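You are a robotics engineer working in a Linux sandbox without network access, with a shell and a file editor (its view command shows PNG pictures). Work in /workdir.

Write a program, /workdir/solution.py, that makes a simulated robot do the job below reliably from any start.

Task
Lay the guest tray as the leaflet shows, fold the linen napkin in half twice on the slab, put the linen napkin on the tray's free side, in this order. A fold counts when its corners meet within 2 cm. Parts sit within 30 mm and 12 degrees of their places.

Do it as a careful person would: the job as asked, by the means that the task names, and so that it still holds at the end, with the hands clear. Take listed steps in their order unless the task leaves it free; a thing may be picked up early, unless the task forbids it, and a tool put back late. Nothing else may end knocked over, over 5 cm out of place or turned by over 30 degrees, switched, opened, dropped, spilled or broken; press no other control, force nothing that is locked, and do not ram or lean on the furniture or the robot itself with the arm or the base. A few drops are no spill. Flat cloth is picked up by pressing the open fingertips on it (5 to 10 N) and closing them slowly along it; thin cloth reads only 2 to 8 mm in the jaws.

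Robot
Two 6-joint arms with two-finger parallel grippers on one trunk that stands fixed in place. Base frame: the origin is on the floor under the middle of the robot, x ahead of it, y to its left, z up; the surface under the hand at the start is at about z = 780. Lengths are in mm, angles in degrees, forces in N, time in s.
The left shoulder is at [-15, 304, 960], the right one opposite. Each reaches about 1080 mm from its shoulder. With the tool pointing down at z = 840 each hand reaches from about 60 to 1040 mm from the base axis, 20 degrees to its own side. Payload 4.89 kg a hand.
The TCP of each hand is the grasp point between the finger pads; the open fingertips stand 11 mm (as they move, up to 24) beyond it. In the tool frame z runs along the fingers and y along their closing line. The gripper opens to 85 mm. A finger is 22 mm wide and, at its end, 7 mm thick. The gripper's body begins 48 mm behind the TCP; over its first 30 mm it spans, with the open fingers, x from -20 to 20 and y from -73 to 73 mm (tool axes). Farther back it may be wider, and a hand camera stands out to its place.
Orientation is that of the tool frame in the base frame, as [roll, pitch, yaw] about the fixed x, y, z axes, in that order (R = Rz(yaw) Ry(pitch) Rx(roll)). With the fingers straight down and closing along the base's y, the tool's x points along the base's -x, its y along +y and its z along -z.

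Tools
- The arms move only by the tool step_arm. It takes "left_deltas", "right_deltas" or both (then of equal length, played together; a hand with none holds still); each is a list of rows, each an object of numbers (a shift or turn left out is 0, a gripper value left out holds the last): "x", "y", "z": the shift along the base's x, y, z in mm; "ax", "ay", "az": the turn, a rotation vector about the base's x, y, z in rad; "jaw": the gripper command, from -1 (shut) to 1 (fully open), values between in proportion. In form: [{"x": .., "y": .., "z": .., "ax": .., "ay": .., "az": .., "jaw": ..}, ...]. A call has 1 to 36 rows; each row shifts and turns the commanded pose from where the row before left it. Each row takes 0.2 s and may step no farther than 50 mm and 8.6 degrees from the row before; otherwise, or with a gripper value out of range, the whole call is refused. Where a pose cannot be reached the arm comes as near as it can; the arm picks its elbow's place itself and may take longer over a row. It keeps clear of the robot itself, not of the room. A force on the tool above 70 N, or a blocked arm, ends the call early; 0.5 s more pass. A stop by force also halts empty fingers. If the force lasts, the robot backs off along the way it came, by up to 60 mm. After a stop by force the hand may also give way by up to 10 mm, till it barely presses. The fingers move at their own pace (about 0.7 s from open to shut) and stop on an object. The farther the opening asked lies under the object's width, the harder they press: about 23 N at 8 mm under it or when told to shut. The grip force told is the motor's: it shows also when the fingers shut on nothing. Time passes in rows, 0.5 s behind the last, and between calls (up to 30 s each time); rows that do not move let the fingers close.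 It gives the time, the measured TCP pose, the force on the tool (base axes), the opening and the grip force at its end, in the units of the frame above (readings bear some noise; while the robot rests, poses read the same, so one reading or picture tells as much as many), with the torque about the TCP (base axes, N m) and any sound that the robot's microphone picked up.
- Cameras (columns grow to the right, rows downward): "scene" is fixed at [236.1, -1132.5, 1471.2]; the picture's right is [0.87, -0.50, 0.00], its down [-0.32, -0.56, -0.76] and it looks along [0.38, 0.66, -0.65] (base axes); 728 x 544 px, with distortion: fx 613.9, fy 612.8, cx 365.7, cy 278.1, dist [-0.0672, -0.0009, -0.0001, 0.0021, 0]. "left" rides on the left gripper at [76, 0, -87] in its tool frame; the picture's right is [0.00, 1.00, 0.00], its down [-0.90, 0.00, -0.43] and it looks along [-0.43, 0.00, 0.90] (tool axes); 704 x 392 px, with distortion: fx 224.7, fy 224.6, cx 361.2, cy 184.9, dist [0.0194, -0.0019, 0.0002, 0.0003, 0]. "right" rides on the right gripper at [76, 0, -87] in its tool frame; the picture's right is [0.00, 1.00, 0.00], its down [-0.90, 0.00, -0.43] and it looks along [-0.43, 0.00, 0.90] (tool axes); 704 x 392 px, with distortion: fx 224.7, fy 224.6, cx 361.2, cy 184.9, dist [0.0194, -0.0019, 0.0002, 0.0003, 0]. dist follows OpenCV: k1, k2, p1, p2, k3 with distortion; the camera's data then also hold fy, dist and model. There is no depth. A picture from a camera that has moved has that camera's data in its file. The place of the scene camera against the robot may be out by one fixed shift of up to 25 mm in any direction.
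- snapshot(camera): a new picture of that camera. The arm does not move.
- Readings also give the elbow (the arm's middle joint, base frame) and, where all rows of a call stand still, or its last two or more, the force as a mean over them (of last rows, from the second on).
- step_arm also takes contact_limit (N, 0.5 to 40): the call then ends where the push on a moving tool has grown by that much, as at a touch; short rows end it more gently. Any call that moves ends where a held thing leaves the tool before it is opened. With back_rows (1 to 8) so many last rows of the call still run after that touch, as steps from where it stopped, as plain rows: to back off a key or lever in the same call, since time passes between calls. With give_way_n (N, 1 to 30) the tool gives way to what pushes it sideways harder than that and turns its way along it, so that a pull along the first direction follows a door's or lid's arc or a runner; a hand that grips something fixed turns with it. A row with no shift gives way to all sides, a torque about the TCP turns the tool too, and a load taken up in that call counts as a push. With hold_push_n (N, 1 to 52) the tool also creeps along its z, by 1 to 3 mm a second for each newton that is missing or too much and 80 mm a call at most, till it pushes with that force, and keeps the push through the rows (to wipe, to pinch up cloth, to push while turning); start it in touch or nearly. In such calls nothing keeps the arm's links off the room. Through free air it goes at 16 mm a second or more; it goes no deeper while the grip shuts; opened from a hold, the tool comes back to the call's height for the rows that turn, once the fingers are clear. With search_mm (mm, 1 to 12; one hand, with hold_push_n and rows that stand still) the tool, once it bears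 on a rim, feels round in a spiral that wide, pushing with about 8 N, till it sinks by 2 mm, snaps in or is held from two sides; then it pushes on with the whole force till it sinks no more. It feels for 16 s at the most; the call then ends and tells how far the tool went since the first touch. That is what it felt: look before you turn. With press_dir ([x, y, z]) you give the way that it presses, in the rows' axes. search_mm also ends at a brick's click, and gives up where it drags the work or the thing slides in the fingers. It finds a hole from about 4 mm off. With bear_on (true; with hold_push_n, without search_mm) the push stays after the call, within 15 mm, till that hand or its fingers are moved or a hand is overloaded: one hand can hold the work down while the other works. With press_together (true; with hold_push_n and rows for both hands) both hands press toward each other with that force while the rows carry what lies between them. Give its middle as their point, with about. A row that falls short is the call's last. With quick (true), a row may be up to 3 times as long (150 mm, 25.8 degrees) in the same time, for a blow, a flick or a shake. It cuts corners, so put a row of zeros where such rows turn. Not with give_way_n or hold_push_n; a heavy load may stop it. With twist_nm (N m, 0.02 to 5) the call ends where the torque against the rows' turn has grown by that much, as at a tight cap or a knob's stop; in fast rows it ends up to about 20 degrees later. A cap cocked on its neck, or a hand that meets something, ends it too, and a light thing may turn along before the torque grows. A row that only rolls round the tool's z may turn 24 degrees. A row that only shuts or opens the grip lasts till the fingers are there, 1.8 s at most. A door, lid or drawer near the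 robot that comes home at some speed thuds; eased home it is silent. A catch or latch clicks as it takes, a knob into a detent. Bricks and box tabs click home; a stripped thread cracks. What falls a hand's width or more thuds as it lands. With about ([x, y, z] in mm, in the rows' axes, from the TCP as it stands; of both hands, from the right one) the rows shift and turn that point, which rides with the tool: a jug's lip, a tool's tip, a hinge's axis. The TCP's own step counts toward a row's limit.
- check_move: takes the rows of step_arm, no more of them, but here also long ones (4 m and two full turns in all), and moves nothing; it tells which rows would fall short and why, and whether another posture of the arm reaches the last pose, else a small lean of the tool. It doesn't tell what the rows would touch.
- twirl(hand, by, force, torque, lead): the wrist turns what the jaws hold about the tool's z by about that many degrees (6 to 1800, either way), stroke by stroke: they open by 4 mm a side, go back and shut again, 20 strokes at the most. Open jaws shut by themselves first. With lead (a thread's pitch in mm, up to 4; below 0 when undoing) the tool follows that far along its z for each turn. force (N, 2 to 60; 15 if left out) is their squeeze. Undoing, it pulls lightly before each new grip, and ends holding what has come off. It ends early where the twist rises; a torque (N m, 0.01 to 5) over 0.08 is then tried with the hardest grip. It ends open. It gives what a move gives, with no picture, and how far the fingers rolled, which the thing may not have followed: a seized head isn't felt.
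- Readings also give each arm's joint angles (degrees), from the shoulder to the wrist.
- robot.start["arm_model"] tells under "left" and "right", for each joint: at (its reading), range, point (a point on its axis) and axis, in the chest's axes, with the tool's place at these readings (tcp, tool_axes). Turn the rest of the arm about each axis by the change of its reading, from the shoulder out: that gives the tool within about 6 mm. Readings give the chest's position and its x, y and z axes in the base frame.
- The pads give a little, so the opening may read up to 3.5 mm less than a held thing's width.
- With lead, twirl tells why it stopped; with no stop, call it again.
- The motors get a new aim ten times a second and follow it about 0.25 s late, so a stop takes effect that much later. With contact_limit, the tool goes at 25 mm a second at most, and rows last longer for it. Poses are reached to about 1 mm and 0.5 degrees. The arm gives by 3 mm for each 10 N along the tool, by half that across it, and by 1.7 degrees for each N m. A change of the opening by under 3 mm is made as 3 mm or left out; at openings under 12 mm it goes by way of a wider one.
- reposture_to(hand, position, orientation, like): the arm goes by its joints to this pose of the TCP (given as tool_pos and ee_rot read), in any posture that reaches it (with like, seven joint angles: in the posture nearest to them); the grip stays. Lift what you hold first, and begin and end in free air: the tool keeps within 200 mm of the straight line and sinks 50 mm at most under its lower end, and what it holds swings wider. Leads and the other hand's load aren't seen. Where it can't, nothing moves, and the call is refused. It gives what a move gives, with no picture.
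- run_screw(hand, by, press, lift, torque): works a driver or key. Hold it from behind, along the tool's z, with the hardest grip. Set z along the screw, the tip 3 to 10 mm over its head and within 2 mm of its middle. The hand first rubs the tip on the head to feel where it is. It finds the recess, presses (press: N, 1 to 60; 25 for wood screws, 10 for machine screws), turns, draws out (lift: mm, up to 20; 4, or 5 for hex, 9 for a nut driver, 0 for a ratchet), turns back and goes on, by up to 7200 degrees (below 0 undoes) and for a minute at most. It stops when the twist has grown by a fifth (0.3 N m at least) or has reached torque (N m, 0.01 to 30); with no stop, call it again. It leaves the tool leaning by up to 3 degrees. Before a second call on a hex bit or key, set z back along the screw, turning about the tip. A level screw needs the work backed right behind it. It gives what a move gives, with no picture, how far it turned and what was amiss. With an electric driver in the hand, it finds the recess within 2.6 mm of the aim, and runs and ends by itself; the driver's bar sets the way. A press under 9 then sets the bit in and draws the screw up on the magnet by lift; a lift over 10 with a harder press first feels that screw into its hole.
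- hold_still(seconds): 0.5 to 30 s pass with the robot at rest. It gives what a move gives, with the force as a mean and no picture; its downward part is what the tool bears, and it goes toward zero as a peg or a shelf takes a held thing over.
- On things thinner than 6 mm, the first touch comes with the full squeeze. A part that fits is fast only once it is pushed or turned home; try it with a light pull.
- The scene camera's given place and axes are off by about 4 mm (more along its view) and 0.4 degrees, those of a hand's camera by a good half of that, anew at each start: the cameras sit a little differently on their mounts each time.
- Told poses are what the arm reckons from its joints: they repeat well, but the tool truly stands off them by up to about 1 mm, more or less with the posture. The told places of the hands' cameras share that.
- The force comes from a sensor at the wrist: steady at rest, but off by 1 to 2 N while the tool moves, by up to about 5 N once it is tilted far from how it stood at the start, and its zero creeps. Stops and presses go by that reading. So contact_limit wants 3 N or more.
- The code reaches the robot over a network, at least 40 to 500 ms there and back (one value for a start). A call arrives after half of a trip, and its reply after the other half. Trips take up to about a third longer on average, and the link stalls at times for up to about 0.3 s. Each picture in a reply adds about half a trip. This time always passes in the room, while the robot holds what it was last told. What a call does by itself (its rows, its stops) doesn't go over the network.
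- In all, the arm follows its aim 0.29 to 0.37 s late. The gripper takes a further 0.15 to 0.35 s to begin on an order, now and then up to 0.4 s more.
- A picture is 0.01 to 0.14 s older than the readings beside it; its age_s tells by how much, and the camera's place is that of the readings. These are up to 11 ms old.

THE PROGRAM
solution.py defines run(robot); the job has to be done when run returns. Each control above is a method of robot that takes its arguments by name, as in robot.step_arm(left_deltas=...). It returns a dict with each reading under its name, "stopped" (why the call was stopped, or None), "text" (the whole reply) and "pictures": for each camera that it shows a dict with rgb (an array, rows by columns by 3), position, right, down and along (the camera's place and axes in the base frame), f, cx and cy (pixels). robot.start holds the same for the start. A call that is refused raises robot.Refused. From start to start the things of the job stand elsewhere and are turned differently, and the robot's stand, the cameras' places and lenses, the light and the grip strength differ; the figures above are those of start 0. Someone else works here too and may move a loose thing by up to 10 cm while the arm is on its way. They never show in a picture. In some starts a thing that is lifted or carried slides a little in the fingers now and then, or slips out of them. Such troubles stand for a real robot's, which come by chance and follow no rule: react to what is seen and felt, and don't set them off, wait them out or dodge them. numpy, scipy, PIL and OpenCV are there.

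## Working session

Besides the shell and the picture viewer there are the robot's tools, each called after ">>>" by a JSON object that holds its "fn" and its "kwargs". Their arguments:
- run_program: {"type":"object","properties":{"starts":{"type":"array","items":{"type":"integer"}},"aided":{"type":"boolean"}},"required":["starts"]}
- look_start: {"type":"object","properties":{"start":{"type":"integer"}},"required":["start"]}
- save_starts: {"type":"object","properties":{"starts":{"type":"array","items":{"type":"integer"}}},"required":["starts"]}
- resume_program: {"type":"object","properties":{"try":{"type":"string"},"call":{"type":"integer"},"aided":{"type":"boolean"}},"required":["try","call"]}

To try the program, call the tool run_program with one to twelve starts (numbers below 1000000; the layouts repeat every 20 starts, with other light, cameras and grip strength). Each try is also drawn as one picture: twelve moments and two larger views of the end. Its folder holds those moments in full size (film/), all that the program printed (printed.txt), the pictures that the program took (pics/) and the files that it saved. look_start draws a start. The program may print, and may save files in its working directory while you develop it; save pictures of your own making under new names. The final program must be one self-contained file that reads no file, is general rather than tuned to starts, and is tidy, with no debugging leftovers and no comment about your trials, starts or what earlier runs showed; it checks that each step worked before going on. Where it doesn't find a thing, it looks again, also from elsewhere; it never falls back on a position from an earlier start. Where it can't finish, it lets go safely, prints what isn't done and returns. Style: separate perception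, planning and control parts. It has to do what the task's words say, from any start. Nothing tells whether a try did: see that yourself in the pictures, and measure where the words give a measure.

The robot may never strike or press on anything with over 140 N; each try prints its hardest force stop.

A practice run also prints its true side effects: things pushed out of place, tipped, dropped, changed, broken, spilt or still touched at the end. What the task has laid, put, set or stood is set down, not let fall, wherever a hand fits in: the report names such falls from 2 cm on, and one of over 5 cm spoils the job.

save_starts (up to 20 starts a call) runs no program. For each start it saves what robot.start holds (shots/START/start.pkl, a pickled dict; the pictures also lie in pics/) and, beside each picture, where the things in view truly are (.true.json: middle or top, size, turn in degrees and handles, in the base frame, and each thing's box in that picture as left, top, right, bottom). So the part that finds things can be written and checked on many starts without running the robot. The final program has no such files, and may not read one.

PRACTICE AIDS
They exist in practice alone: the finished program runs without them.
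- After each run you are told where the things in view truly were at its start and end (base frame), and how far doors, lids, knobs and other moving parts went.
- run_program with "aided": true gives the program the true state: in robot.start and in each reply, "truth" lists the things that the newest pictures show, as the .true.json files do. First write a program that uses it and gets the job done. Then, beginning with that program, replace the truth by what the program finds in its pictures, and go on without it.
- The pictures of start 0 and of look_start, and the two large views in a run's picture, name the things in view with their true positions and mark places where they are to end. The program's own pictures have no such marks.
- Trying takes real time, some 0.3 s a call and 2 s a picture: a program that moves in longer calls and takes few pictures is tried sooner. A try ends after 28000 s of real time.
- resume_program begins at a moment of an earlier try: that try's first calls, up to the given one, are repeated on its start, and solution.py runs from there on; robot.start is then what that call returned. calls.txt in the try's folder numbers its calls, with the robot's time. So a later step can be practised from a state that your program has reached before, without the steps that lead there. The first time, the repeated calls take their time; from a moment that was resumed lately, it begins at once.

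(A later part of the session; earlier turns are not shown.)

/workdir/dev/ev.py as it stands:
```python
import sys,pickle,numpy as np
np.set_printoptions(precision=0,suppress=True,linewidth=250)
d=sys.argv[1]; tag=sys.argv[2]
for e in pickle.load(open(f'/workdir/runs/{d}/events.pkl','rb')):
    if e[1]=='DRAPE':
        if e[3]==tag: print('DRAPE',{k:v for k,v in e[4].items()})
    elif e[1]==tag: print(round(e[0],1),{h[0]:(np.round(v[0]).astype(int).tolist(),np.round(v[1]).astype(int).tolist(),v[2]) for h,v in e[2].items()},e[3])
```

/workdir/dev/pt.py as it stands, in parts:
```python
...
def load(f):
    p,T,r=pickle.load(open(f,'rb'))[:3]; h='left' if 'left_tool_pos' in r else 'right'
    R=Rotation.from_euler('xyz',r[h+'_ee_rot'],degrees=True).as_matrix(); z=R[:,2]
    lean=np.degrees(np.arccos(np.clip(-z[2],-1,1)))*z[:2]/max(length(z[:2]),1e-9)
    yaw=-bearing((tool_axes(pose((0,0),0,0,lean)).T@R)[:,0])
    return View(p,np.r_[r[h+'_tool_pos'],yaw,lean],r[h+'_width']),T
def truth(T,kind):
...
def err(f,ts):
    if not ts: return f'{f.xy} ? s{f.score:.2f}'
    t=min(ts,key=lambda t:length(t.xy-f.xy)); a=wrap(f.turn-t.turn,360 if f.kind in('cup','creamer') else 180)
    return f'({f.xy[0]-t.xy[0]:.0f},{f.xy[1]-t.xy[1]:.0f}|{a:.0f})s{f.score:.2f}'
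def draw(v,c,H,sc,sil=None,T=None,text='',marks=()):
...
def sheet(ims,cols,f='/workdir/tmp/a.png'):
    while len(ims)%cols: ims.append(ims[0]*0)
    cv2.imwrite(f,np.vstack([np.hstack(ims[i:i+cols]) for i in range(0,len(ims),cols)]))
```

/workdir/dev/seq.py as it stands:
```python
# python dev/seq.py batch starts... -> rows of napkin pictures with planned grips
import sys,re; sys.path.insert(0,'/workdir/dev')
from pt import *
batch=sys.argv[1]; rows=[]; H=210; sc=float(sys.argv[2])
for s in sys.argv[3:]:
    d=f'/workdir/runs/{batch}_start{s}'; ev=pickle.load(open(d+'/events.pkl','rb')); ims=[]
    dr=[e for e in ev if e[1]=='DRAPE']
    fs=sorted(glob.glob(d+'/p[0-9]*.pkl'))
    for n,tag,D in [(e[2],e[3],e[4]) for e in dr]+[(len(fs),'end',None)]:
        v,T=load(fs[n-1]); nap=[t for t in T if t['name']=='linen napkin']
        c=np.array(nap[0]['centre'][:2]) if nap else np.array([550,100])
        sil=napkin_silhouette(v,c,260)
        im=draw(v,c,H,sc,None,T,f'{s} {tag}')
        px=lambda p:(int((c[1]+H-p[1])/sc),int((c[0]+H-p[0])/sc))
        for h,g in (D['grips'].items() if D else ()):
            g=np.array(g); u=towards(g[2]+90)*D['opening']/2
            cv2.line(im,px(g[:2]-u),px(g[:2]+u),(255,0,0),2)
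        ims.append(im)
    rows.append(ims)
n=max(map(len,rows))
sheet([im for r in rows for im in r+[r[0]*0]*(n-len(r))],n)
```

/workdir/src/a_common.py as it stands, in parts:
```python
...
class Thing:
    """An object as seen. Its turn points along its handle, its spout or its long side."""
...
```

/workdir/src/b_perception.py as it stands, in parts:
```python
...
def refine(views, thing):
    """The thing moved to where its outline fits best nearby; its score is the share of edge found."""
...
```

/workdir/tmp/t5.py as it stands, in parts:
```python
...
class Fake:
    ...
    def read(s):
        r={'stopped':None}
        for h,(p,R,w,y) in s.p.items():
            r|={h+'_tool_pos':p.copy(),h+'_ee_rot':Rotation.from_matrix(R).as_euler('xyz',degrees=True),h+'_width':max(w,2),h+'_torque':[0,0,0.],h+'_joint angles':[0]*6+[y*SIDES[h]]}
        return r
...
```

>>> {"fn": "run_program", "kwargs": {"starts": [40,41,42,43,44,45,46,47,48,49,50,51], "aided": true}}

```text
start 40: the program ran to its end; ended at 211 s after 85 calls; force stops 0; side effects: none; picture: runs/044_start40/film.png
truly, at the start (base frame, mm): guest tray middle [595.0, -400.0, 792.0], turned -89.0 degrees; teacup middle [866.0, -662.0, 811.0], turned 13.0 degrees; teacup middle [725.0, -79.0, 811.0], turned 131.0 degrees; creamer middle [806.0, -544.0, 813.0], turned -88.0 degrees; tea saucer middle [544.0, -22.0, 791.0], turned -5.0 degrees; wrapped tea cake middle [798.0, -426.0, 791.0], turned -103.0 degrees; wrapped rice cake middle [805.0, -322.0, 791.0], turned -96.0 degrees; linen napkin middle [556.0, -848.0, 799.0], its own corners [[562.0, -822.0, 781.0], [519.0, -916.0, 781.0], [532.0, -849.0, 837.0], [574.0, -723.0, 781.0]], 25% lying open; slab top [920.0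, -300.0, 780.0], turned -90.0 degrees; tray's free side top [546.0, -315.0, 782.0], turned -89.0 degrees
truly, at the end (base frame, mm): guest tray middle [595.0, -400.0, 792.0], turned -89.0 degrees; teacup middle [866.0, -662.0, 811.0], turned 13.0 degrees; teacup middle [677.0, -289.0, 814.0], turned 93.0 degrees; creamer middle [806.0, -544.0, 813.0], turned -88.0 degrees; tea saucer middle [542.0, -487.0, 794.0], turned -5.0 degrees; wrapped tea cake middle [798.0, -426.0, 791.0], turned -103.0 degrees; wrapped rice cake middle [805.0, -322.0, 791.0], turned -96.0 degrees; linen napkin middle [601.0, 122.0, 788.0], its own corners [[550.0, 100.0, 781.0], [716.0, 13.0, 781.0], [610.0, 252.0, 781.0], [559.0, 136.0, 783.0]], 40% lying open; slab top [920.0, -300.0, 780.0], turned -90.0 degrees; tray's free side top [546.0, -315.0, 782.0], turned -89.0 degrees
Not finished: the napkin is not on the tray

start 41: the program ran to its end; ended at 326 s after 110 calls; force stops 0; side effects: none; picture: runs/044_start41/film.png
truly, at the start (base frame, mm): guest tray middle [400.0, -260.0, 792.0], turned -90.0 degrees; teacup middle [610.0, -557.0, 811.0], turned 80.0 degrees; teacup middle [548.0, 42.0, 811.0], turned 100.0 degrees; creamer middle [621.0, -401.0, 813.0], turned -82.0 degrees; tea saucer middle [361.0, 76.0, 791.0], turned -130.0 degrees; wrapped tea cake middle [595.0, -328.0, 791.0], turned -93.0 degrees; wrapped rice cake middle [603.0, -183.0, 791.0], turned -99.0 degrees; linen napkin middle [341.0, -626.0, 797.0], its own corners [[355.0, -608.0, 781.0], [284.0, -697.0, 781.0], [418.0, -725.0, 781.0], [394.0, -507.0, 781.0]], 34% lying open; slab top [720.0, -150.0, 780.0], turned -90.0 degrees; tray's free side top [352.0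, -175.0, 782.0], turned -90.0 degrees; tower post middle [480.0, -890.0, 894.0], turned -90.0 degrees; tower post middle [480.0, -945.0, 894.0], turned -90.0 degrees; filter stone middle [370.0, -920.0, 799.0], turned -90.0 degrees; leaflet middle [813.0, -290.0, 913.0], turned -85.0 degrees; tank lid middle [285.0, -965.0, 796.0], turned -90.0 degrees
truly, at the end (base frame, mm): guest tray middle [400.0, -260.0, 792.0], turned -90.0 degrees; teacup middle [610.0, -557.0, 811.0], turned 80.0 degrees; teacup middle [484.0, -153.0, 814.0], turned 90.0 degrees; creamer middle [621.0, -401.0, 813.0], turned -82.0 degrees; tea saucer middle [343.0, -350.0, 794.0], turned -130.0 degrees; wrapped tea cake middle [595.0, -328.0, 791.0], turned -93.0 degrees; wrapped rice cake middle [603.0, -183.0, 791.0], turned -99.0 degrees; linen napkin middle [578.0, 217.0, 782.0], its own corners [[705.0, 353.0, 792.0], [494.0, 307.0, 781.0], [445.0, 84.0, 781.0], [705.0, 93.0, 781.0]], 91% lying open; slab top [720.0, -150.0, 780.0], turned -90.0 degrees; tray's free side top [352.0, -175.0, 782.0], turned -90.0 degrees; large cup middle [539.0, 558.0, 814.0], turned 58.0 degrees; tower post middle [480.0, -890.0, 894.0], turned -90.0 degrees
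Not finished: the napkin does not lie open

start 42: the program ran to its end; ended at 328 s after 125 calls; force stops 0; side effects: none; picture: runs/044_start42/film.png
truly, at the start (base frame, mm): guest tray middle [437.0, -347.0, 792.0], turned -90.0 degrees; teacup middle [696.0, -632.0, 811.0], turned -34.0 degrees; teacup middle [569.0, -28.0, 811.0], turned -29.0 degrees; creamer middle [690.0, -482.0, 813.0], turned -109.0 degrees; tea saucer middle [395.0, 29.0, 791.0], turned -94.0 degrees; wrapped tea cake middle [663.0, -391.0, 791.0], turned -94.0 degrees; wrapped rice cake middle [654.0, -300.0, 791.0], turned -98.0 degrees; linen napkin middle [330.0, -763.0, 796.0], its own corners [[367.0, -757.0, 781.0], [330.0, -845.0, 781.0], [382.0, -753.0, 801.0], [352.0, -623.0, 781.0]], 27% lying open; slab top [770.0, -250.0, 780.0], turned -90.0 degrees; tray's free side top [390.0, -262.0, 782.0], turned -90.0 degrees
truly, at the end (base frame, mm): guest tray middle [437.0, -347.0, 792.0], turned -90.0 degrees; teacup middle [696.0, -632.0, 811.0], turned -34.0 degrees; teacup middle [525.0, -236.0, 814.0], turned 87.0 degrees; creamer middle [690.0, -482.0, 813.0], turned -109.0 degrees; tea saucer middle [386.0, -434.0, 794.0], turned -94.0 degrees; wrapped tea cake middle [663.0, -391.0, 791.0], turned -94.0 degrees; wrapped rice cake middle [654.0, -300.0, 791.0], turned -98.0 degrees; linen napkin middle [397.0, -284.0, 793.0], its own corners [[531.0, -298.0, 784.0], [463.0, -232.0, 787.0], [293.0, -182.0, 803.0], [279.0, -250.0, 819.0]], 34% lying open; slab top [770.0, -250.0, 780.0], turned -90.0 degrees; tray's free side top [390.0, -262.0, 782.0], turned -90.0 degrees; large cup middle [589.0, 458.0, 814.0], turned 58.0 degrees

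start 43: the program ran to its end; ended at 130 s after 71 calls; force stops 0; side effects: none; picture: runs/044_start43/film.png
truly, at the start (base frame, mm): guest tray middle [500.0, -210.0, 792.0], turned -90.0 degrees; teacup middle [754.0, -524.0, 811.0], turned -20.0 degrees; teacup middle [637.0, 139.0, 811.0], turned -175.0 degrees; creamer middle [724.0, -337.0, 813.0], turned -72.0 degrees; tea saucer middle [464.0, 150.0, 791.0], turned -92.0 degrees; wrapped tea cake middle [693.0, -261.0, 791.0], turned -104.0 degrees; wrapped rice cake middle [705.0, -176.0, 791.0], turned -112.0 degrees; linen napkin middle [424.0, -621.0, 797.0], its own corners [[438.0, -617.0, 781.0], [397.0, -699.0, 781.0], [471.0, -711.0, 781.0], [480.0, -490.0, 781.0]], 34% lying open; slab top [820.0, -100.0, 780.0], turned -90.0 degrees; tray's free side top [452.0, -125.0, 782.0], turned -90.0 degrees; leaflet middle [881.0, -160.0, 913.0], turned -88.0 degrees
truly, at the end (base frame, mm): guest tray middle [500.0, -210.0, 792.0], turned -90.0 degrees; teacup middle [754.0, -524.0, 811.0], turned -20.0 degrees; teacup middle [582.0, -102.0, 814.0], turned 93.0 degrees; creamer middle [724.0, -337.0, 813.0], turned -72.0 degrees; tea saucer middle [443.0, -299.0, 794.0], turned -92.0 degrees; wrapped tea cake middle [693.0, -261.0, 791.0], turned -104.0 degrees; wrapped rice cake middle [705.0, -176.0, 791.0], turned -112.0 degrees; linen napkin middle [424.0, -621.0, 797.0], its own corners [[438.0, -617.0, 781.0], [397.0, -699.0, 781.0], [471.0, -711.0, 781.0], [480.0, -490.0, 781.0]], 34% lying open; slab top [820.0, -100.0, 780.0], turned -90.0 degrees; tray's free side top [452.0, -125.0, 782.0], turned -90.0 degrees; large cup middle [639.0, 608.0, 814.0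], turned 58.0 degrees; tower post middle [580.0, -840.0, 894.0], turned -90.0 degrees
Not finished: the saucer is not to be seen

start 44: the program ran to its end; ended at 321 s after 116 calls; force stops 0; side effects: none; picture: runs/044_start44/film.png
truly, at the start (base frame, mm): guest tray middle [600.0, -310.0, 792.0], turned -90.0 degrees; teacup middle [964.0, -635.0, 811.0], turned -98.0 degrees; teacup middle [727.0, 27.0, 811.0], turned -90.0 degrees; creamer middle [807.0, -465.0, 813.0], turned -87.0 degrees; tea saucer middle [507.0, 23.0, 791.0], turned 76.0 degrees; wrapped tea cake middle [803.0, -374.0, 791.0], turned -97.0 degrees; wrapped rice cake middle [788.0, -227.0, 791.0], turned -79.0 degrees; linen napkin middle [516.0, -715.0, 796.0], its own corners [[529.0, -703.0, 781.0], [525.0, -795.0, 807.0], [572.0, -795.0, 781.0], [539.0, -576.0, 781.0]], 31% lying open; slab top [920.0, -200.0, 780.0], turned -90.0 degrees; tray's free side top [552.0, -225.0, 782.0], turned -90.0 degrees; tower post middle [680.0, -940.0, 894.0], turned -90.0 degrees
truly, at the end (base frame, mm): guest tray middle [600.0, -310.0, 792.0], turned -90.0 degrees; teacup middle [964.0, -635.0, 811.0], turned -98.0 degrees; teacup middle [681.0, -201.0, 814.0], turned 91.0 degrees; creamer middle [807.0, -465.0, 813.0], turned -87.0 degrees; tea saucer middle [543.0, -399.0, 794.0], turned 76.0 degrees; wrapped tea cake middle [803.0, -374.0, 791.0], turned -97.0 degrees; wrapped rice cake middle [788.0, -227.0, 791.0], turned -79.0 degrees; linen napkin middle [635.0, 75.0, 786.0], its own corners [[602.0, 134.0, 781.0], [680.0, 161.0, 781.0], [688.0, 188.0, 781.0], [628.0, 150.0, 781.0]], 34% lying open; slab top [920.0, -200.0, 780.0], turned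 -90.0 degrees; tray's free side top [552.0, -225.0, 782.0], turned -90.0 degrees; large cup middle [739.0, 508.0, 814.0], turned 58.0 degrees
Not finished: the napkin is not on the tray

start 45: the program ran to its end; ended at 144 s after 67 calls; force stops 0; side effects: none; picture: runs/044_start45/film.png
truly, at the start (base frame, mm): guest tray middle [555.0, -353.0, 792.0], turned -91.0 degrees; teacup middle [736.0, -694.0, 811.0], turned -115.0 degrees; teacup middle [686.0, -26.0, 811.0], turned 2.0 degrees; creamer middle [786.0, -504.0, 813.0], turned -97.0 degrees; tea saucer middle [486.0, -14.0, 791.0], turned -114.0 degrees; wrapped tea cake middle [768.0, -378.0, 791.0], turned -93.0 degrees; wrapped rice cake middle [765.0, -276.0, 791.0], turned -95.0 degrees; linen napkin middle [503.0, -721.0, 797.0], its own corners [[513.0, -720.0, 781.0], [463.0, -800.0, 781.0], [494.0, -710.0, 828.0], [557.0, -595.0, 781.0]], 27% lying open; slab top [870.0, -250.0, 780.0], turned -90.0 degrees; tray's free side top [509.0, -267.0, 782.0], turned -91.0 degrees
truly, at the end (base frame, mm): guest tray middle [555.0, -353.0, 792.0], turned -91.0 degrees; teacup middle [736.0, -694.0, 811.0], turned -115.0 degrees; teacup middle [642.0, -248.0, 814.0], turned 91.0 degrees; creamer middle [786.0, -504.0, 813.0], turned -97.0 degrees; tea saucer middle [497.0, -436.0, 794.0], turned -114.0 degrees; wrapped tea cake middle [768.0, -378.0, 791.0], turned -93.0 degrees; wrapped rice cake middle [765.0, -276.0, 791.0], turned -95.0 degrees; linen napkin middle [503.0, -721.0, 797.0], its own corners [[513.0, -720.0, 781.0], [463.0, -800.0, 781.0], [494.0, -710.0, 828.0], [557.0, -595.0, 781.0]], 27% lying open; slab top [870.0, -250.0, 780.0],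 turned -90.0 degrees; tray's free side top [509.0, -267.0, 782.0], turned -91.0 degrees; large cup middle [689.0, 458.0, 814.0], turned 58.0 degrees
Not finished: the saucer is not to be seen

start 46: the program ran to its end; ended at 354 s after 151 calls; force stops 0; side effects: none; picture: runs/044_start46/film.png
truly, at the start (base frame, mm): guest tray middle [465.0, -247.0, 792.0], turned -86.0 degrees; teacup middle [749.0, -576.0, 811.0], turned 93.0 degrees; teacup middle [605.0, 64.0, 811.0], turned -5.0 degrees; creamer middle [687.0, -380.0, 813.0], turned -106.0 degrees; tea saucer middle [402.0, 132.0, 791.0], turned 100.0 degrees; wrapped tea cake middle [714.0, -272.0, 791.0], turned -83.0 degrees; wrapped rice cake middle [716.0, -197.0, 791.0], turned -91.0 degrees; linen napkin middle [380.0, -624.0, 795.0], its own corners [[425.0, -656.0, 784.0], [391.0, -714.0, 781.0], [445.0, -563.0, 812.0], [406.0, -506.0, 781.0]], 26% lying open; slab top [820.0, -150.0, 780.0], turned -90.0 degrees; tray's free side top [411.0, -166.0, 782.0], turned -86.0 degrees; tower post middle [580.0, -890.0, 894.0], turned -90.0 degrees
truly, at the end (base frame, mm): guest tray middle [465.0, -247.0, 792.0], turned -86.0 degrees; teacup middle [749.0, -576.0, 811.0], turned 93.0 degrees; teacup middle [542.0, -134.0, 814.0], turned 90.0 degrees; creamer middle [687.0, -380.0, 813.0], turned -106.0 degrees; tea saucer middle [419.0, -338.0, 794.0], turned 97.0 degrees; wrapped tea cake middle [714.0, -272.0, 791.0], turned -83.0 degrees; wrapped rice cake middle [716.0, -197.0, 791.0], turned -91.0 degrees; linen napkin middle [618.0, 176.0, 785.0], its own corners [[477.0, 250.0, 783.0], [600.0, 55.0, 781.0], [580.0, 102.0, 788.0], [669.0, 295.0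, 781.0]], 57% lying open; tray's free side top [411.0, -166.0, 782.0], turned -86.0 degrees; large cup middle [639.0, 558.0, 814.0], turned 58.0 degrees
Not finished: the napkin does not lie open

start 47: the program ran to its end; ended at 390 s after 147 calls; force stops 0; side effects: none; picture: runs/044_start47/film.png
truly, at the start (base frame, mm): guest tray middle [550.0, -260.0, 792.0], turned -90.0 degrees; teacup middle [792.0, -538.0, 811.0], turned -148.0 degrees; teacup middle [672.0, 57.0, 811.0], turned 16.0 degrees; creamer middle [755.0, -381.0, 813.0], turned -110.0 degrees; tea saucer middle [488.0, 108.0, 791.0], turned -14.0 degrees; wrapped tea cake middle [740.0, -301.0, 791.0], turned -87.0 degrees; wrapped rice cake middle [739.0, -183.0, 791.0], turned -104.0 degrees; linen napkin middle [473.0, -684.0, 798.0], its own corners [[506.0, -687.0, 781.0], [470.0, -770.0, 781.0], [519.0, -664.0, 802.0], [502.0, -554.0, 781.0]], 25% lying open; slab top [870.0, -150.0, 780.0], turned -90.0 degrees; tray's free side top [502.0, -175.0, 782.0], turned -90.0 degrees; tower post middle [630.0, -890.0, 894.0], turned -90.0 degrees; filter stone middle [520.0, -920.0, 799.0], turned -90.0 degrees; tower post middle [630.0, -945.0, 894.0], turned -90.0 degrees
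truly, at the end (base frame, mm): guest tray middle [550.0, -260.0, 792.0], turned -90.0 degrees; teacup middle [792.0, -538.0, 811.0], turned -148.0 degrees; teacup middle [635.0, -151.0, 814.0], turned 91.0 degrees; creamer middle [755.0, -381.0, 813.0], turned -110.0 degrees; tea saucer middle [493.0, -349.0, 794.0], turned -13.0 degrees; wrapped tea cake middle [740.0, -301.0, 791.0], turned -87.0 degrees; wrapped rice cake middle [739.0, -183.0, 791.0], turned -104.0 degrees; linen napkin middle [523.0, -179.0, 795.0], its own corners [[461.0, -142.0, 784.0], [521.0, -121.0, 783.0], [457.0, -90.0, 784.0], [453.0, -145.0, 784.0]], 28% lying open; slab top [870.0, -150.0, 780.0], turned -90.0 degrees; tray's free side top [502.0, -175.0, 782.0], turned -90.0 degrees; large cup middle [689.0, 558.0, 814.0], turned 58.0 degrees

start 48: the program ran to its end; ended at 142 s after 73 calls; force stops 0; side effects: none; picture: runs/044_start48/film.png
truly, at the start (base frame, mm): guest tray middle [603.0, -409.0, 792.0], turned -90.0 degrees; teacup middle [859.0, -739.0, 811.0], turned -11.0 degrees; teacup middle [746.0, -103.0, 811.0], turned 82.0 degrees; creamer middle [811.0, -572.0, 813.0], turned -91.0 degrees; tea saucer middle [538.0, -57.0, 791.0], turned -152.0 degrees; wrapped tea cake middle [806.0, -428.0, 791.0], turned -65.0 degrees; wrapped rice cake middle [795.0, -322.0, 791.0], turned -83.0 degrees; linen napkin middle [552.0, -858.0, 795.0], its own corners [[554.0, -838.0, 781.0], [499.0, -932.0, 781.0], [666.0, -919.0, 781.0], [602.0, -734.0, 781.0]], 33% lying open; slab top [920.0, -300.0, 780.0], turned -90.0 degrees; tray's free side top [555.0, -324.0, 782.0], turned -90.0 degrees
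truly, at the end (base frame, mm): guest tray middle [603.0, -409.0, 792.0], turned -90.0 degrees; teacup middle [859.0, -739.0, 811.0], turned -11.0 degrees; teacup middle [687.0, -301.0, 814.0], turned 92.0 degrees; creamer middle [811.0, -572.0, 813.0], turned -91.0 degrees; tea saucer middle [547.0, -496.0, 794.0], turned -152.0 degrees; wrapped tea cake middle [806.0, -428.0, 791.0], turned -65.0 degrees; wrapped rice cake middle [795.0, -322.0, 791.0], turned -83.0 degrees; linen napkin middle [552.0, -858.0, 795.0], its own corners [[554.0, -838.0, 781.0], [499.0, -932.0, 781.0], [666.0, -919.0, 781.0], [602.0, -734.0, 781.0]], 33% lying open; slab top [920.0, -300.0, 780.0], turned -90.0 degrees; tray's free side top [555.0, -324.0, 782.0], turned -90.0 degrees
Not finished: the saucer is not to be seen

start 49: the program ran to its end; ended at 155 s after 67 calls; force stops 0; side effects: none; picture: runs/044_start49/film.png
truly, at the start (base frame, mm): guest tray middle [536.0, -309.0, 792.0], turned -91.0 degrees; teacup middle [735.0, -615.0, 811.0], turned -172.0 degrees; teacup middle [695.0, 8.0, 811.0], turned 36.0 degrees; creamer middle [736.0, -473.0, 813.0], turned -90.0 degrees; tea saucer middle [469.0, 29.0, 791.0], turned -97.0 degrees; wrapped tea cake middle [767.0, -316.0, 791.0], turned -92.0 degrees; wrapped rice cake middle [768.0, -223.0, 791.0], turned -83.0 degrees; linen napkin middle [495.0, -755.0, 796.0], its own corners [[508.0, -749.0, 781.0], [493.0, -846.0, 781.0], [491.0, -715.0, 815.0], [525.0, -618.0, 781.0]], 24% lying open; slab top [870.0, -200.0, 780.0], turned -90.0 degrees; tray's free side top [489.0, -224.0, 782.0], turned -91.0 degrees; tower post middle [630.0, -940.0, 894.0], turned -90.0 degrees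; filter stone middle [520.0, -970.0, 799.0], turned -90.0 degrees
truly, at the end (base frame, mm): guest tray middle [536.0, -309.0, 792.0], turned -91.0 degrees; teacup middle [735.0, -615.0, 811.0], turned -172.0 degrees; teacup middle [620.0, -202.0, 814.0], turned 92.0 degrees; creamer middle [736.0, -473.0, 813.0], turned -90.0 degrees; tea saucer middle [480.0, -398.0, 794.0], turned -97.0 degrees; wrapped tea cake middle [767.0, -316.0, 791.0], turned -92.0 degrees; wrapped rice cake middle [768.0, -223.0, 791.0], turned -83.0 degrees; linen napkin middle [495.0, -755.0, 796.0], its own corners [[508.0, -749.0, 781.0], [493.0, -846.0, 781.0], [491.0, -715.0, 815.0], [525.0, -618.0, 781.0]], 24% lying open; tray's free side top [489.0, -224.0, 782.0], turned -91.0 degrees; large cup middle [689.0, 508.0, 814.0], turned 58.0 degrees
Not finished: the saucer is not to be seen

start 50: the program ran to its end; ended at 123 s after 65 calls; force stops 0; side effects: none; picture: runs/044_start50/film.png
truly, at the start (base frame, mm): guest tray middle [551.0, -388.0, 792.0], turned -91.0 degrees; teacup middle [753.0, -684.0, 811.0], turned -163.0 degrees; teacup middle [673.0, -101.0, 811.0], turned 8.0 degrees; creamer middle [784.0, -572.0, 813.0], turned -91.0 degrees; tea saucer middle [512.0, -51.0, 791.0], turned -89.0 degrees; wrapped tea cake middle [755.0, -424.0, 791.0], turned -76.0 degrees; wrapped rice cake middle [756.0, -347.0, 791.0], turned -86.0 degrees; linen napkin middle [498.0, -812.0, 796.0], its own corners [[505.0, -797.0, 784.0], [470.0, -892.0, 781.0], [526.0, -900.0, 781.0], [556.0, -686.0, 781.0]], 33% lying open; slab top [870.0, -300.0, 780.0], turned -90.0 degrees; tray's free side top [504.0, -303.0, 782.0], turned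 -91.0 degrees
truly, at the end (base frame, mm): guest tray middle [551.0, -388.0, 792.0], turned -91.0 degrees; teacup middle [753.0, -684.0, 811.0], turned -163.0 degrees; teacup middle [636.0, -280.0, 814.0], turned 89.0 degrees; creamer middle [784.0, -572.0, 813.0], turned -91.0 degrees; tea saucer middle [493.0, -471.0, 794.0], turned -89.0 degrees; wrapped tea cake middle [755.0, -424.0, 791.0], turned -76.0 degrees; wrapped rice cake middle [756.0, -347.0, 791.0], turned -86.0 degrees; linen napkin middle [498.0, -812.0, 796.0], its own corners [[505.0, -797.0, 784.0], [470.0, -892.0, 781.0], [526.0, -900.0, 781.0], [556.0, -686.0, 781.0]], 33% lying open; slab top [870.0, -300.0, 780.0], turned -90.0 degrees; tray's free side top [504.0, -303.0, 782.0], turned -91.0 degrees; large cup middle [689.0, 408.0, 814.0], turned 58.0 degrees
Not finished: the saucer is not to be seen

start 51: the program ran to its end; ended at 331 s after 118 calls; force stops 0; side effects: none; picture: runs/044_start51/film.png
truly, at the start (base frame, mm): guest tray middle [473.0, -260.0, 792.0], turned -87.0 degrees; teacup middle [723.0, -552.0, 811.0], turned 174.0 degrees; teacup middle [597.0, 56.0, 811.0], turned 74.0 degrees; creamer middle [724.0, -418.0, 813.0], turned -87.0 degrees; tea saucer middle [403.0, 127.0, 791.0], turned 173.0 degrees; wrapped tea cake middle [695.0, -326.0, 791.0], turned -115.0 degrees; wrapped rice cake middle [677.0, -197.0, 791.0], turned -72.0 degrees; linen napkin middle [514.0, -637.0, 796.0], its own corners [[534.0, -640.0, 781.0], [491.0, -723.0, 781.0], [582.0, -656.0, 789.0], [584.0, -527.0, 781.0]], 30% lying open; slab top [820.0, -150.0, 780.0], turned -90.0 degrees; tray's free side top [420.0, -177.0, 782.0], turned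 -87.0 degrees; leaflet middle [913.0, -205.0, 913.0], turned -102.0 degrees; tower post middle [580.0, -890.0, 894.0], turned -90.0 degrees
truly, at the end (base frame, mm): guest tray middle [473.0, -260.0, 792.0], turned -87.0 degrees; teacup middle [723.0, -552.0, 811.0], turned 174.0 degrees; teacup middle [554.0, -148.0, 814.0], turned 94.0 degrees; creamer middle [724.0, -418.0, 813.0], turned -87.0 degrees; tea saucer middle [426.0, -341.0, 794.0], turned 172.0 degrees; wrapped tea cake middle [695.0, -326.0, 791.0], turned -115.0 degrees; wrapped rice cake middle [677.0, -197.0, 791.0], turned -72.0 degrees; linen napkin middle [379.0, -173.0, 792.0], its own corners [[251.0, -73.0, 740.0], [323.0, -257.0, 781.0], [537.0, -272.0, 797.0], [391.0, -89.0, 786.0]], 47% lying open; slab top [820.0, -150.0, 780.0], turned -90.0 degrees; tray's free side top [420.0, -177.0, 782.0], turned -87.0 degrees; large cup middle [639.0, 558.0, 814.0], turned 58.0 degrees
```

```bash
cd /workdir; sed -n '/carry saucer/,$p' runs/044_start50/log.txt | cut -c1-170 | head -12; grep -h "examine saucer" runs/043_start*/log.txt | cut -c1-100 | awk '{print $5,$6,$7,$8,$9}' | grep -o "s0\.[0-9]*" | tr '\n' ' '; echo; for s in 40 44; do echo == $s; head -1 runs/044_start$s/log.txt; sed -n '/LAID saucer/,$p' runs/044_start$s/log.txt | sed 's/ room.*//; s/rect .*gaps/g/' | cut -c1-170; done; python dev/seq.py 044 2.3 40 41 42 44 46 47 51
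```

```text
[54] carry saucer
[54]   plan right [510.4  28.9 809.9   1.    0.9 -50. ] [ 492.4 -394.6  812.9    1.     0.9  -50. ] 19
[58]   pre [512.1 -54.7] -89 s0.57 err [ 0.1 -3.7] 0 tilt 0 moved 3.4
[62]     guarded True [[0.9, 0.2, -0.0]] [22.0]
[70]     guarded True [[0.3, -0.3, 0.2]] [6.4]
[72]     guarded False [[0.1, 0.4, 16.3]] [6.4]
[77] examine saucer False [ 493.8 -474.8]
[77] search saucer
[82] examine saucer False [ 490.8 -470.1]
[85] examine saucer False [ 487.3 -294.2]
[98] examine saucer False [ 472.7 -532.4]
[115] examine saucer False [ 492.  -470.2]
s0.62 s0.97 s0.66 s0.56 s0.93 s0.58 s0.91 s0.68 s0.58 s0.92 s0.61 s0.95 s0.58 s0.69 s0.90 s0.62 s0.98 s0.62 s0.88 s0.66 
== 40
[0] variant 11 {'INSET': 25, 'MODE': 'two', 'IRON': 1, 'CARRY_STYLE': 'across', 'DRAG1': 150} 044_start40
[78] LAID saucer [ 88.4 -54.4] 89
[81]   seen 12 area 0.26 True g [-0.   1.1 19.7  4.6] [[562, -822, 781], [519, -916, 781], [532, -849, 837], [574, -723, 781]]
[81] DRAPE spread {'right': [585.0, -748.0, 26.0]} tail -64 end [503.7 146.1] head 125 hang 345
[87]       push 5 [(40.8, 8.2, -0.118)]
[88]       push 2 [(40.8, 5.9, -0.101)]
[91]       push 8 [(2.0, 5.9, -0.103)]
[93]   pinch [2.0] [[561, -821, 781], [521, -915, 781], [526, -821, 831], [577, -735, 781]]
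[108]   laid True [2.0] [[566, 5, 781], [656, -131, 781], [726, 94, 781], [492, 156, 781]]
[113]       push 14 [(50.0, 5.2, -0.095)]
[115]   free [[564, 6, 781], [654, -131, 781], [726, 95, 781], [468, 188, 784]]
[121]   seen 13 area 0.81 True g [  3.5  63.3 -12.4   9.6] [[564, 6, 781], [654, -131, 781], [726, 95, 781], [468, 188, 784]]
[121] DRAPE spread {'right': [637.0, -109.0, 37.0], 'left': [699.0, 86.0, -73.0]} tail 162 end [732.4  61.1] head 0 hang 235
[130]       push 5 [(40.5, 8.2, 0.045), (40.1, 6.0, -0.048)]
[134]       push 8 [(1.7, 6.5, 0.007), (2.0, 6.9, -0.008)]
[136]   pinch [2.0, 1.7] [[564, 6, 781], [642, -118, 780], [707, 89, 780], [478, 184, 785]]
[145]     guarded False [[-0.2, 94.6, -1.0], [-0.3, -95.0, -0.6]] [2.0, 1.7]
[150]   laid True [2.0, 1.7] [[489, -73, 781], [737, -47, 781], [717, 171, 780], [493, 201, 785]]
[155]       push 14 [(50.0, 2.9, -0.044), (49.6, 1.6, -0.032)]
[157]   free [[508, -50, 781], [777, -46, 781], [754, 208, 781], [521, 224, 785]]
[161]   seen 14 area 0.99 True g [ 1.7 -0.2 11.5 17.9] [[508, -50, 781], [777, -46, 781], [754, 208, 781], [521, 224, 785]]
[161] DONE spread None [[508, -50, 781], [777, -46, 781], [754, 208, 781], [521, 224, 785]]
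[165]   seen 15 area 0.99 True g [ 1.7  0.4 11.8 18.3] [[508, -50, 781], [777, -46, 781], [754, 208, 781], [521, 224, 785]]
[171]   seen 16 area 0.99 True g [ 2.3  1.2 11.8 18.2] [[508, -50, 781], [777, -46, 781], [754, 208, 781], [521, 224, 785]]
[171] DRAPE fold_once {'left': [652.0, 199.0, -2.0], 'right': [644.0, -32.0, -2.0]} tail -2 end [510.2  61.1] head 180 hang 112
[179]       push 5 [(40.8, 7.1, 0.182), (40.8, 6.7, -0.018)]
[181]       push 2 [(40.8, 6.9, 0.173), (40.8, 6.4, -0.029)]
[182]       push 2 [(40.8, 6.6, 0.184), (40.8, 7.1, -0.14)]
[183]       push 2 [(40.8, 7.0, -0.036), (40.8, 7.4, -0.168)]
[191]       push 8 [(5.1, 8.6, 0.192), (4.8, 6.7, -0.253)]
[193]   pinch [4.8, 4.8] [[526, -54, 781], [752, -53, 781], [773, 213, 781], [525, 223, 782]]
[194] STOPPED stopped in row 3 (right hand): the held thing left the tool; the commanded pose is now the measured one
[194]     off 168.1 False {'left': [-140.2, 24.4, -75.6, -1.9, -0.1, 0.1], 'right': [-148.9, 21.3, -75.0, -2.2, 0.1, -0.1]}
[199]   laid False [2.0, 0.0] [[550, 100, 781], [715, 14, 782], [607, 251, 781], [559, 137, 789]]
[202]   free [[550, 100, 781], [716, 13, 781], [610, 252, 781], [559, 136, 783]]
[207]   seen 17 area 0.40 True g [-1.3  8.2 14.4  2.9] [[550, 100, 781], [716, 13, 781], [610, 252, 781], [559, 136, 783]]
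[207] DONE fold_once False [[550, 100, 781], [716, 13, 781], [610, 252, 781], [559, 136, 783]]
[211] END cpu 5
== 44
[0] variant 0 {'INSET': 32, 'MODE': 'cone', 'IRON': 0, 'CARRY_STYLE': 'across', 'DRAG1': 150} 044_start44
[100] LAID saucer [ 89.6 -55.6] 91
[104]   seen 12 area 0.33 True g [-1.8 18.9 14.2 34.2] [[529, -703, 781], [525, -795, 807], [572, -795, 781], [539, -576, 781]]
[104] DRAPE spread {'right': [535.0, -609.0, -7.0]} tail -97 end [507.2 233.4] head 125 hang 345
[111]       push 5 [(40.0, 6.5, -0.055)]
[114]       push 8 [(2.0, 2.6, -0.061)]
[116]   pinch [2.0] [[530, -703, 781], [524, -794, 807], [571, -797, 781], [533, -591, 781]]
[132]   laid True [2.0] [[600, 77, 781], [675, -1, 789], [689, 119, 781], [494, 242, 781]]
[137]       push 14 [(50.0, 4.3, -0.182)]
[139]   free [[597, 62, 781], [664, 1, 788], [697, 147, 781], [466, 279, 781]]
[145]   seen 13 area 0.58 True g [-5.3  5.6 15.1 24.2] [[597, 62, 781], [664, 1, 788], [697, 147, 781], [466, 279, 781]]
[145] DRAPE spread {'right': [637.0, 16.0, 61.0], 'left': [663.0, 151.0, -97.0]} tail 168 end [736.  148.4] head 0 hang 235
[154]       push 5 [(40.4, 6.8, 0.128), (40.0, 8.5, -0.109)]
[156]       push 2 [(40.4, 6.9, 0.098), (40.0, 7.4, -0.029)]
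[157]       push 2 [(40.4, 7.1, 0.019), (40.0, 7.2, -0.064)]
[162]       push 8 [(2.0, 6.7, 0.016), (2.0, 7.7, -0.065)]
[163]   pinch [2.0, 1.6] [[604, 62, 781], [641, 7, 780], [672, 145, 780], [470, 264, 782]]
[176]     guarded False [[-0.6, 63.6, -1.6], [0.6, -62.3, -1.7]] [2.0, 1.6]
[182]   laid True [2.0, 1.6] [[498, 1, 782], [737, 40, 781], [735, 250, 780], [496, 273, 785]]
[188]       push 14 [(50.8, 5.0, 0.082), (50.4, 5.3, 0.091)]
[190]   free [[511, -3, 782], [785, 20, 781], [753, 260, 781], [506, 271, 785]]
[195]   seen 14 area 1.01 True g [ 1.6  1.3 11.1 12.6] [[511, -3, 782], [785, 20, 781], [753, 260, 781], [506, 271, 785]]
[195] DONE spread None [[511, -3, 782], [785, 20, 781], [753, 260, 781], [506, 271, 785]]
[199]   seen 15 area 1.01 True g [ 0.8  0.6 11.3 12.3] [[511, -3, 782], [785, 20, 781], [753, 260, 781], [506, 271, 785]]
[206]   seen 16 area 1.01 True g [ 0.3  0.9 11.2 12.5] [[511, -3, 782], [785, 20, 781], [753, 260, 781], [506, 271, 785]]
[206] DRAPE fold_once {'left': [640.0, 254.0, 1.0], 'right': [645.0, 21.0, 1.0]} tail 1 end [522.5 188. ] head 155 hang 112
[215]       push 5 [(40.0, 7.9, 0.019), (40.4, 7.5, -0.261)]
[217]       push 2 [(40.0, 5.6, 0.049), (40.0, 5.9, -0.191)]
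[218]       push 2 [(40.0, 7.7, 0.009), (40.4, 8.2, -0.252)]
[219]       push 2 [(40.0, 7.7, 0.059), (40.0, 8.2, -0.071)]
[221]       push 2 [(40.0, 7.7, -0.102), (40.0, 5.8, -0.101)]
[226]       push 8 [(2.0, 8.9, 0.1), (2.0, 6.7, -0.2)]
[227]   pinch [2.0, 2.0] [[517, -6, 782], [783, 14, 782], [753, 262, 781], [510, 268, 784]]
[236]   laid True [2.0, 2.0] [[523, 31, 781], [587, 14, 781], [699, 256, 781], [639, 281, 781]]
[241]     off 6.3 True {'left': [2.1, 5.8, 1.1, -0.0, 0.6, 0.8], 'right': [-2.2, -4.7, -1.4, -0.4, -0.3, -1.0]}
[241]   free [[522, 32, 781], [587, 14, 781], [699, 256, 781], [638, 281, 780]]
[246]   seen 17 area 0.60 True g [5.6 7.  8.8 4.1] [[522, 32, 781], [587, 14, 781], [699, 256, 781], [638, 281, 780]]
[246] DONE fold_once True [[522, 32, 781], [587, 14, 781], [699, 256, 781], [638, 281, 780]]
[250]   seen 18 area 0.61 True g [4.3 8.5 9.5 2.7] [[522, 32, 781], [587, 14, 781], [699, 256, 781], [638, 281, 780]]
[257]   seen 19 area 0.61 True g [7.4 8.  9.6 2.7] [[522, 32, 781], [587, 14, 781], [699, 256, 781], [638, 281, 780]]
[257] DRAPE fold_again {'left': [507.0, 193.0, -24.0]} tail 66 end [607.2  28.4] head -90 hang 160
[265]       push 5 [(83.2, 8.9, -0.045)]
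[270]       push 14 [(2.4, 8.2, -0.054)]
[271]   pinch [2.4] [[510, 66, 781], [571, 28, 781], [674, 264, 781], [605, 272, 781]]
[281]   laid True [2.4] [[606, 145, 782], [670, 176, 781], [677, 209, 781], [621, 166, 781]]
[284]   free [[606, 146, 782], [671, 176, 781], [677, 209, 781], [621, 167, 781]]
[287]   seen 20 area 0.35 True g [ 1.6 12.2 15.   6.9] [[606, 146, 782], [671, 176, 781], [677, 209, 781], [621, 167, 781]]
[287] DONE fold_again True [[606, 146, 782], [671, 176, 781], [677, 209, 781], [621, 167, 781]]
[287] DRAPE serve {'left': [619.0, 2.0, -15.0]} tail 75 end [ 620.7 -298.1] head -46 hang 209
[294]       push 5 [(50.8, 8.3, -0.237)]
[295]       push 2 [(50.8, 8.2, -0.235)]
[296]       push 2 [(50.4, 8.2, -0.282)]
[298]       push 2 [(50.8, 7.8, -0.245)]
[299]       push 2 [(50.8, 8.4, -0.25)]
[308]       push 10 [(1.2, 9.2, -0.042)]
[309]   pinch [1.2] [[602, 134, 781], [680, 161, 781], [687, 188, 781], [628, 150, 781]]
[311] STOPPED stopped in row 4 (left hand): the held thing left the tool; the commanded pose is now the measured one
[311]     off 298.3 False {'left': [186.2, 107.7, -206.6, -60.0, 0.1, -0.3]}
[311]   laid False [0.8] [[602, 134, 781], [680, 161, 781], [688, 188, 781], [628, 150, 781]]
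[314]   free [[602, 134, 781], [680, 161, 781], [688, 188, 781], [628, 150, 781]]
[317]   seen 21 area 0.35 True g [ 2.5 12.9 18.6  6.2] [[602, 134, 781], [680, 161, 781], [688, 188, 781], [628, 150, 781]]
[317] DONE serve False [[602, 134, 781], [680, 161, 781], [688, 188, 781], [628, 150, 781]]
[321] END cpu 5
```

View /workdir/tmp/a.png

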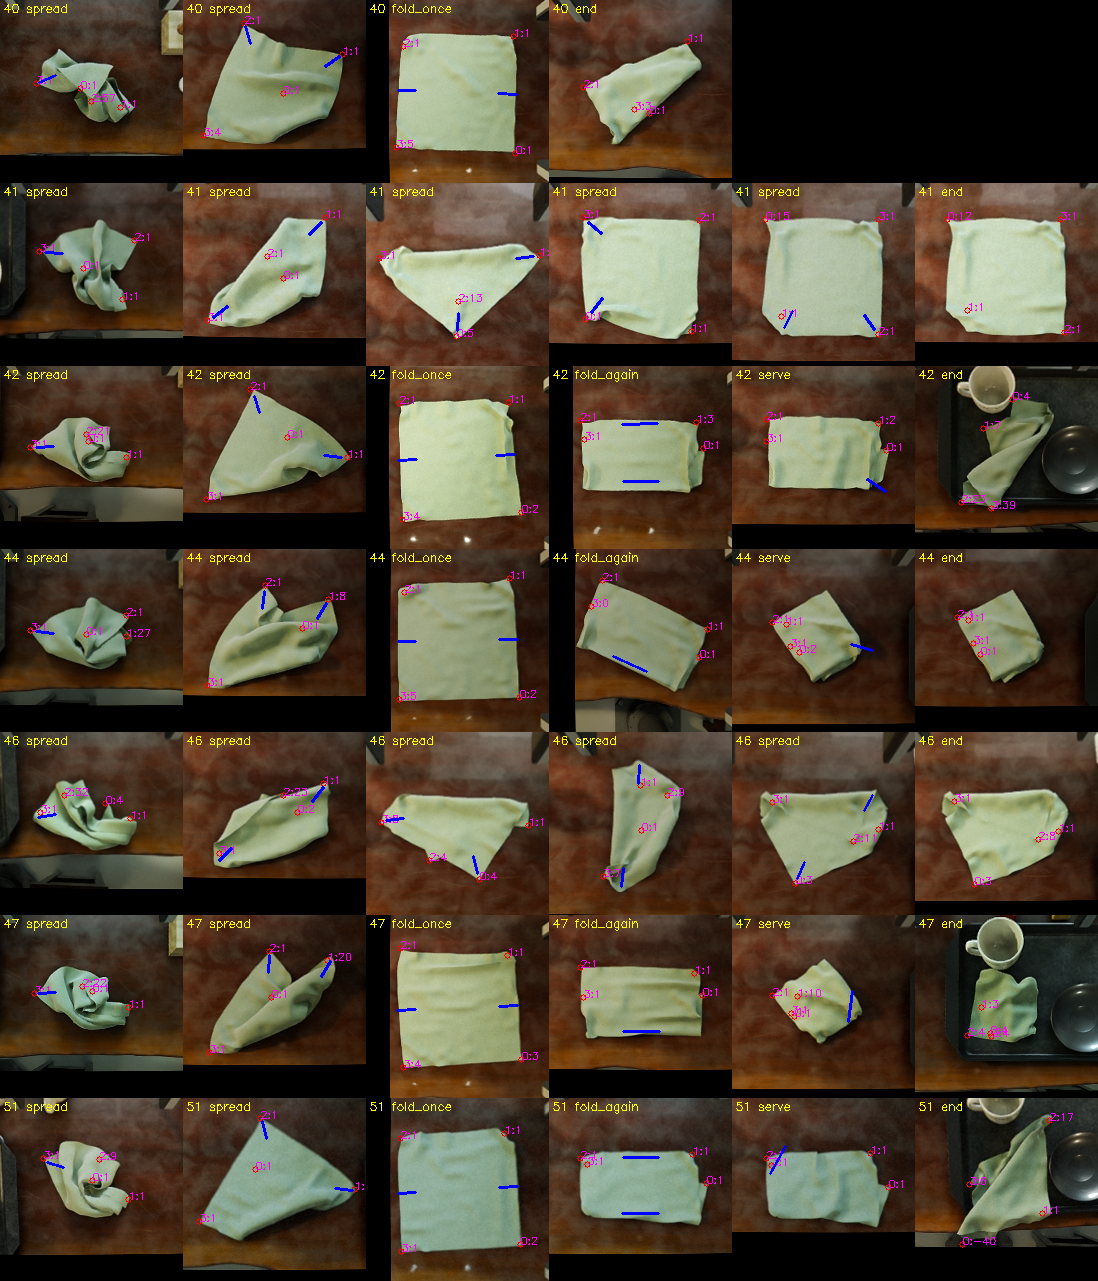

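```bash
cd /workdir; for s in 41 46; do head -1 runs/044_start$s/log.txt; sed -n '/LAID saucer/,$p' runs/044_start$s/log.txt | grep -E "pinch|laid|STOP|TEXT" | cut -c1-130; done; for s in 42 51; do sed -n '/DRAPE fold_again/,/DONE fold_again/p' runs/044_start$s/log.txt | cut -c1-150; done; cat > tmp/t8.py <<'E'
exec(open('dev/pt.py').read())
ims=[]
for s in (43,45,48,49,50,40,44):
    f=sorted(glob.glob(f'runs/044_start{s}/p*_saucer.pkl')); f=[x for x in f if 'carry' not in x][0]
    v,T=load(f); t=truth(T,'saucer')[0]; r=refine([v],Thing('saucer',t.xy,0,783.)); print(s,err(r,[t]))
    ims.append(np.clip(draw(v,t.xy,110,1.0,text=str(s)).astype(int)*2,0,255).astype(np.uint8))
sheet(ims,7)
E
python tmp/t8.py
```

```text
[0] variant 2 {'INSET': 32, 'MODE': 'cone', 'IRON': 1, 'CARRY_STYLE': 'across', 'DRAG1': 150} 044_start41
[110]   pinch [2.3] [[355, -607, 781], [284, -697, 781], [417, -726, 781], [392, -523, 781]]
[127]   laid True [2.3] [[516, 154, 781], [656, 56, 781], [566, 190, 781], [436, 297, 781]]
[167]   pinch [2.0, 2.3] [[515, 156, 780], [640, 72, 781], [562, 193, 781], [428, 313, 781]]
[181]   laid True [2.0, 2.3] [[477, 206, 785], [650, 40, 781], [557, 201, 793], [649, 358, 781]]
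[215]   pinch [1.7, 2.0] [[499, 206, 780], [663, 39, 780], [553, 198, 783], [659, 379, 781]]
[226]   laid False [0.3, 2.0] [[422, 322, 781], [406, 92, 781], [652, 61, 781], [659, 329, 781]]
[262]   pinch [3.5, 4.3] [[439, 319, 788], [408, 84, 781], [663, 74, 781], [646, 320, 781]]
[277]   laid True [2.0, 1.7] [[701, 299, 795], [485, 300, 781], [447, 77, 781], [687, 100, 781]]
[313]   pinch [0.0, 1.7] [[705, 353, 792], [505, 305, 780], [472, 102, 780], [705, 93, 781]]
[313]   laid False [0.0, 1.7] [[705, 353, 792], [505, 305, 780], [472, 102, 780], [705, 93, 781]]
[0] variant 8 {'INSET': 32, 'MODE': 'pre', 'IRON': 1, 'CARRY_STYLE': 'radial', 'DRAG1': 110} 044_start46
[162]   pinch [2.2] [[425, -657, 784], [387, -715, 781], [456, -558, 801], [405, -516, 781]]
[178]   laid True [2.2] [[538, 140, 783], [598, 78, 781], [581, 175, 793], [455, 291, 781]]
[212]   pinch [3.3, 3.0] [[534, 141, 781], [590, 87, 781], [557, 172, 797], [441, 319, 781]]
[224]   laid True [1.9, 1.9] [[495, 162, 785], [613, 52, 781], [532, 266, 788], [629, 328, 780]]
[254]   pinch [1.1, 1.9] [[513, 166, 780], [628, 56, 781], [530, 282, 785], [625, 368, 780]]
[264]   laid False [0.7, 1.9] [[567, 281, 780], [671, 283, 781], [647, 221, 789], [465, 367, 781]]
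[303]   pinch [3.3, 1.1] [[566, 282, 780], [687, 282, 780], [655, 229, 789], [464, 366, 792]]
[316]   laid True [1.5, 1.1] [[486, 259, 784], [601, 78, 781], [583, 119, 810], [658, 307, 780]]
[342]   pinch [0.0, 2.2] [[501, 237, 780], [608, 54, 783], [589, 94, 788], [669, 295, 781]]
[342]   laid False [0.0, 2.2] [[501, 237, 780], [608, 54, 783], [589, 94, 788], [669, 295, 781]]
[246] DRAPE fold_again {'right': [437.0, 106.0, 1.0], 'left': [569.0, 108.0, -179.0]} tail 271 end [470.  113.3] head 180 hang 95 room [20.  1.]
[260]       push 5 [(83.7, 9.6, -0.086), (83.2, 8.4, 0.139)]
[261]       push 2 [(83.7, 9.6, -0.043), (83.7, 9.6, 0.168)]
[263]       push 14 [(62.7, 12.1, -0.078), (70.3, -1.0, -0.004)]
[263] STOPPED stopped in row 3 (right hand): the held thing left the tool; the commanded pose is now the measured one
[264]   pinch [63.3, 61.9] [[509, -39, 781], [579, -13, 782], [584, 232, 781], [531, 235, 781]]
[266] STOPPED stopped in row 3 (left hand): the held thing left the tool; the commanded pose is now the measured one
[266]     off 282.8 False {'right': [-262.1, 64.2, -84.5, -89.0, 13.3, -12.8], 'left': [-121.5, -76.5, -87.3, -89.1, -13.1, 12.6]}
[271]   laid True [63.3, 64.7] [[508, -39, 781], [571, -20, 783], [583, 233, 781], [531, 235, 781]]
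[275]   free [[522, -39, 781], [583, -20, 782], [593, 237, 781], [542, 237, 781]]
[279]   seen 25 area 0.58 True rect [515.1 105.1] 89.9 [261.9 160.2] gaps [ 5.9 16.1 15.7  6. ] [[522, -39, 781], [583, -20, 782], [593, 237, 781], [5
[279] DONE fold_again True [[522, -39, 781], [583, -20, 782], [593, 237, 781], [542, 237, 781]]
[249] DRAPE fold_again {'left': [451.0, 203.0, -0.0], 'right': [580.0, 203.0, 180.0]} tail 270 end [620.  199.3] head 0 hang 95 room [20.  1.]
[261]       push 5 [(84.0, 9.2, -0.16), (83.2, 8.1, -0.194)]
[264]       push 14 [(55.5, 7.0, 0.095), (63.5, 0.4, -0.08)]
[264] STOPPED stopped in row 4 (right hand): the held thing left the tool; the commanded pose is now the measured one
[266]   pinch [54.7, 58.9] [[510, 55, 781], [589, 97, 781], [578, 334, 781], [559, 324, 781]]
[274]   laid True [57.8, 58.5] [[511, 53, 781], [588, 96, 781], [578, 334, 781], [560, 324, 781]]
[278]   free [[511, 53, 781], [588, 96, 781], [578, 334, 781], [560, 324, 781]]
[284]   seen 22 area 0.58 True rect [513.8 202.9] 91.1 [261.8 156.7] gaps [16.8  5.  22.5 12.8] [[511, 53, 781], [588, 96, 781], [578, 334, 781], [560
[284] DONE fold_again True [[511, 53, 781], [588, 96, 781], [578, 334, 781], [560, 324, 781]]
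43 (3,-1|-88)s0.40
45 (0,-1|-66)s0.53
48 (-4,-5|-28)s0.25
49 (-4,-1|-83)s0.44
50 (-4,0|89)s0.58
40 (0,-1|5)s0.57
44 (-5,-4|-76)s0.52
```

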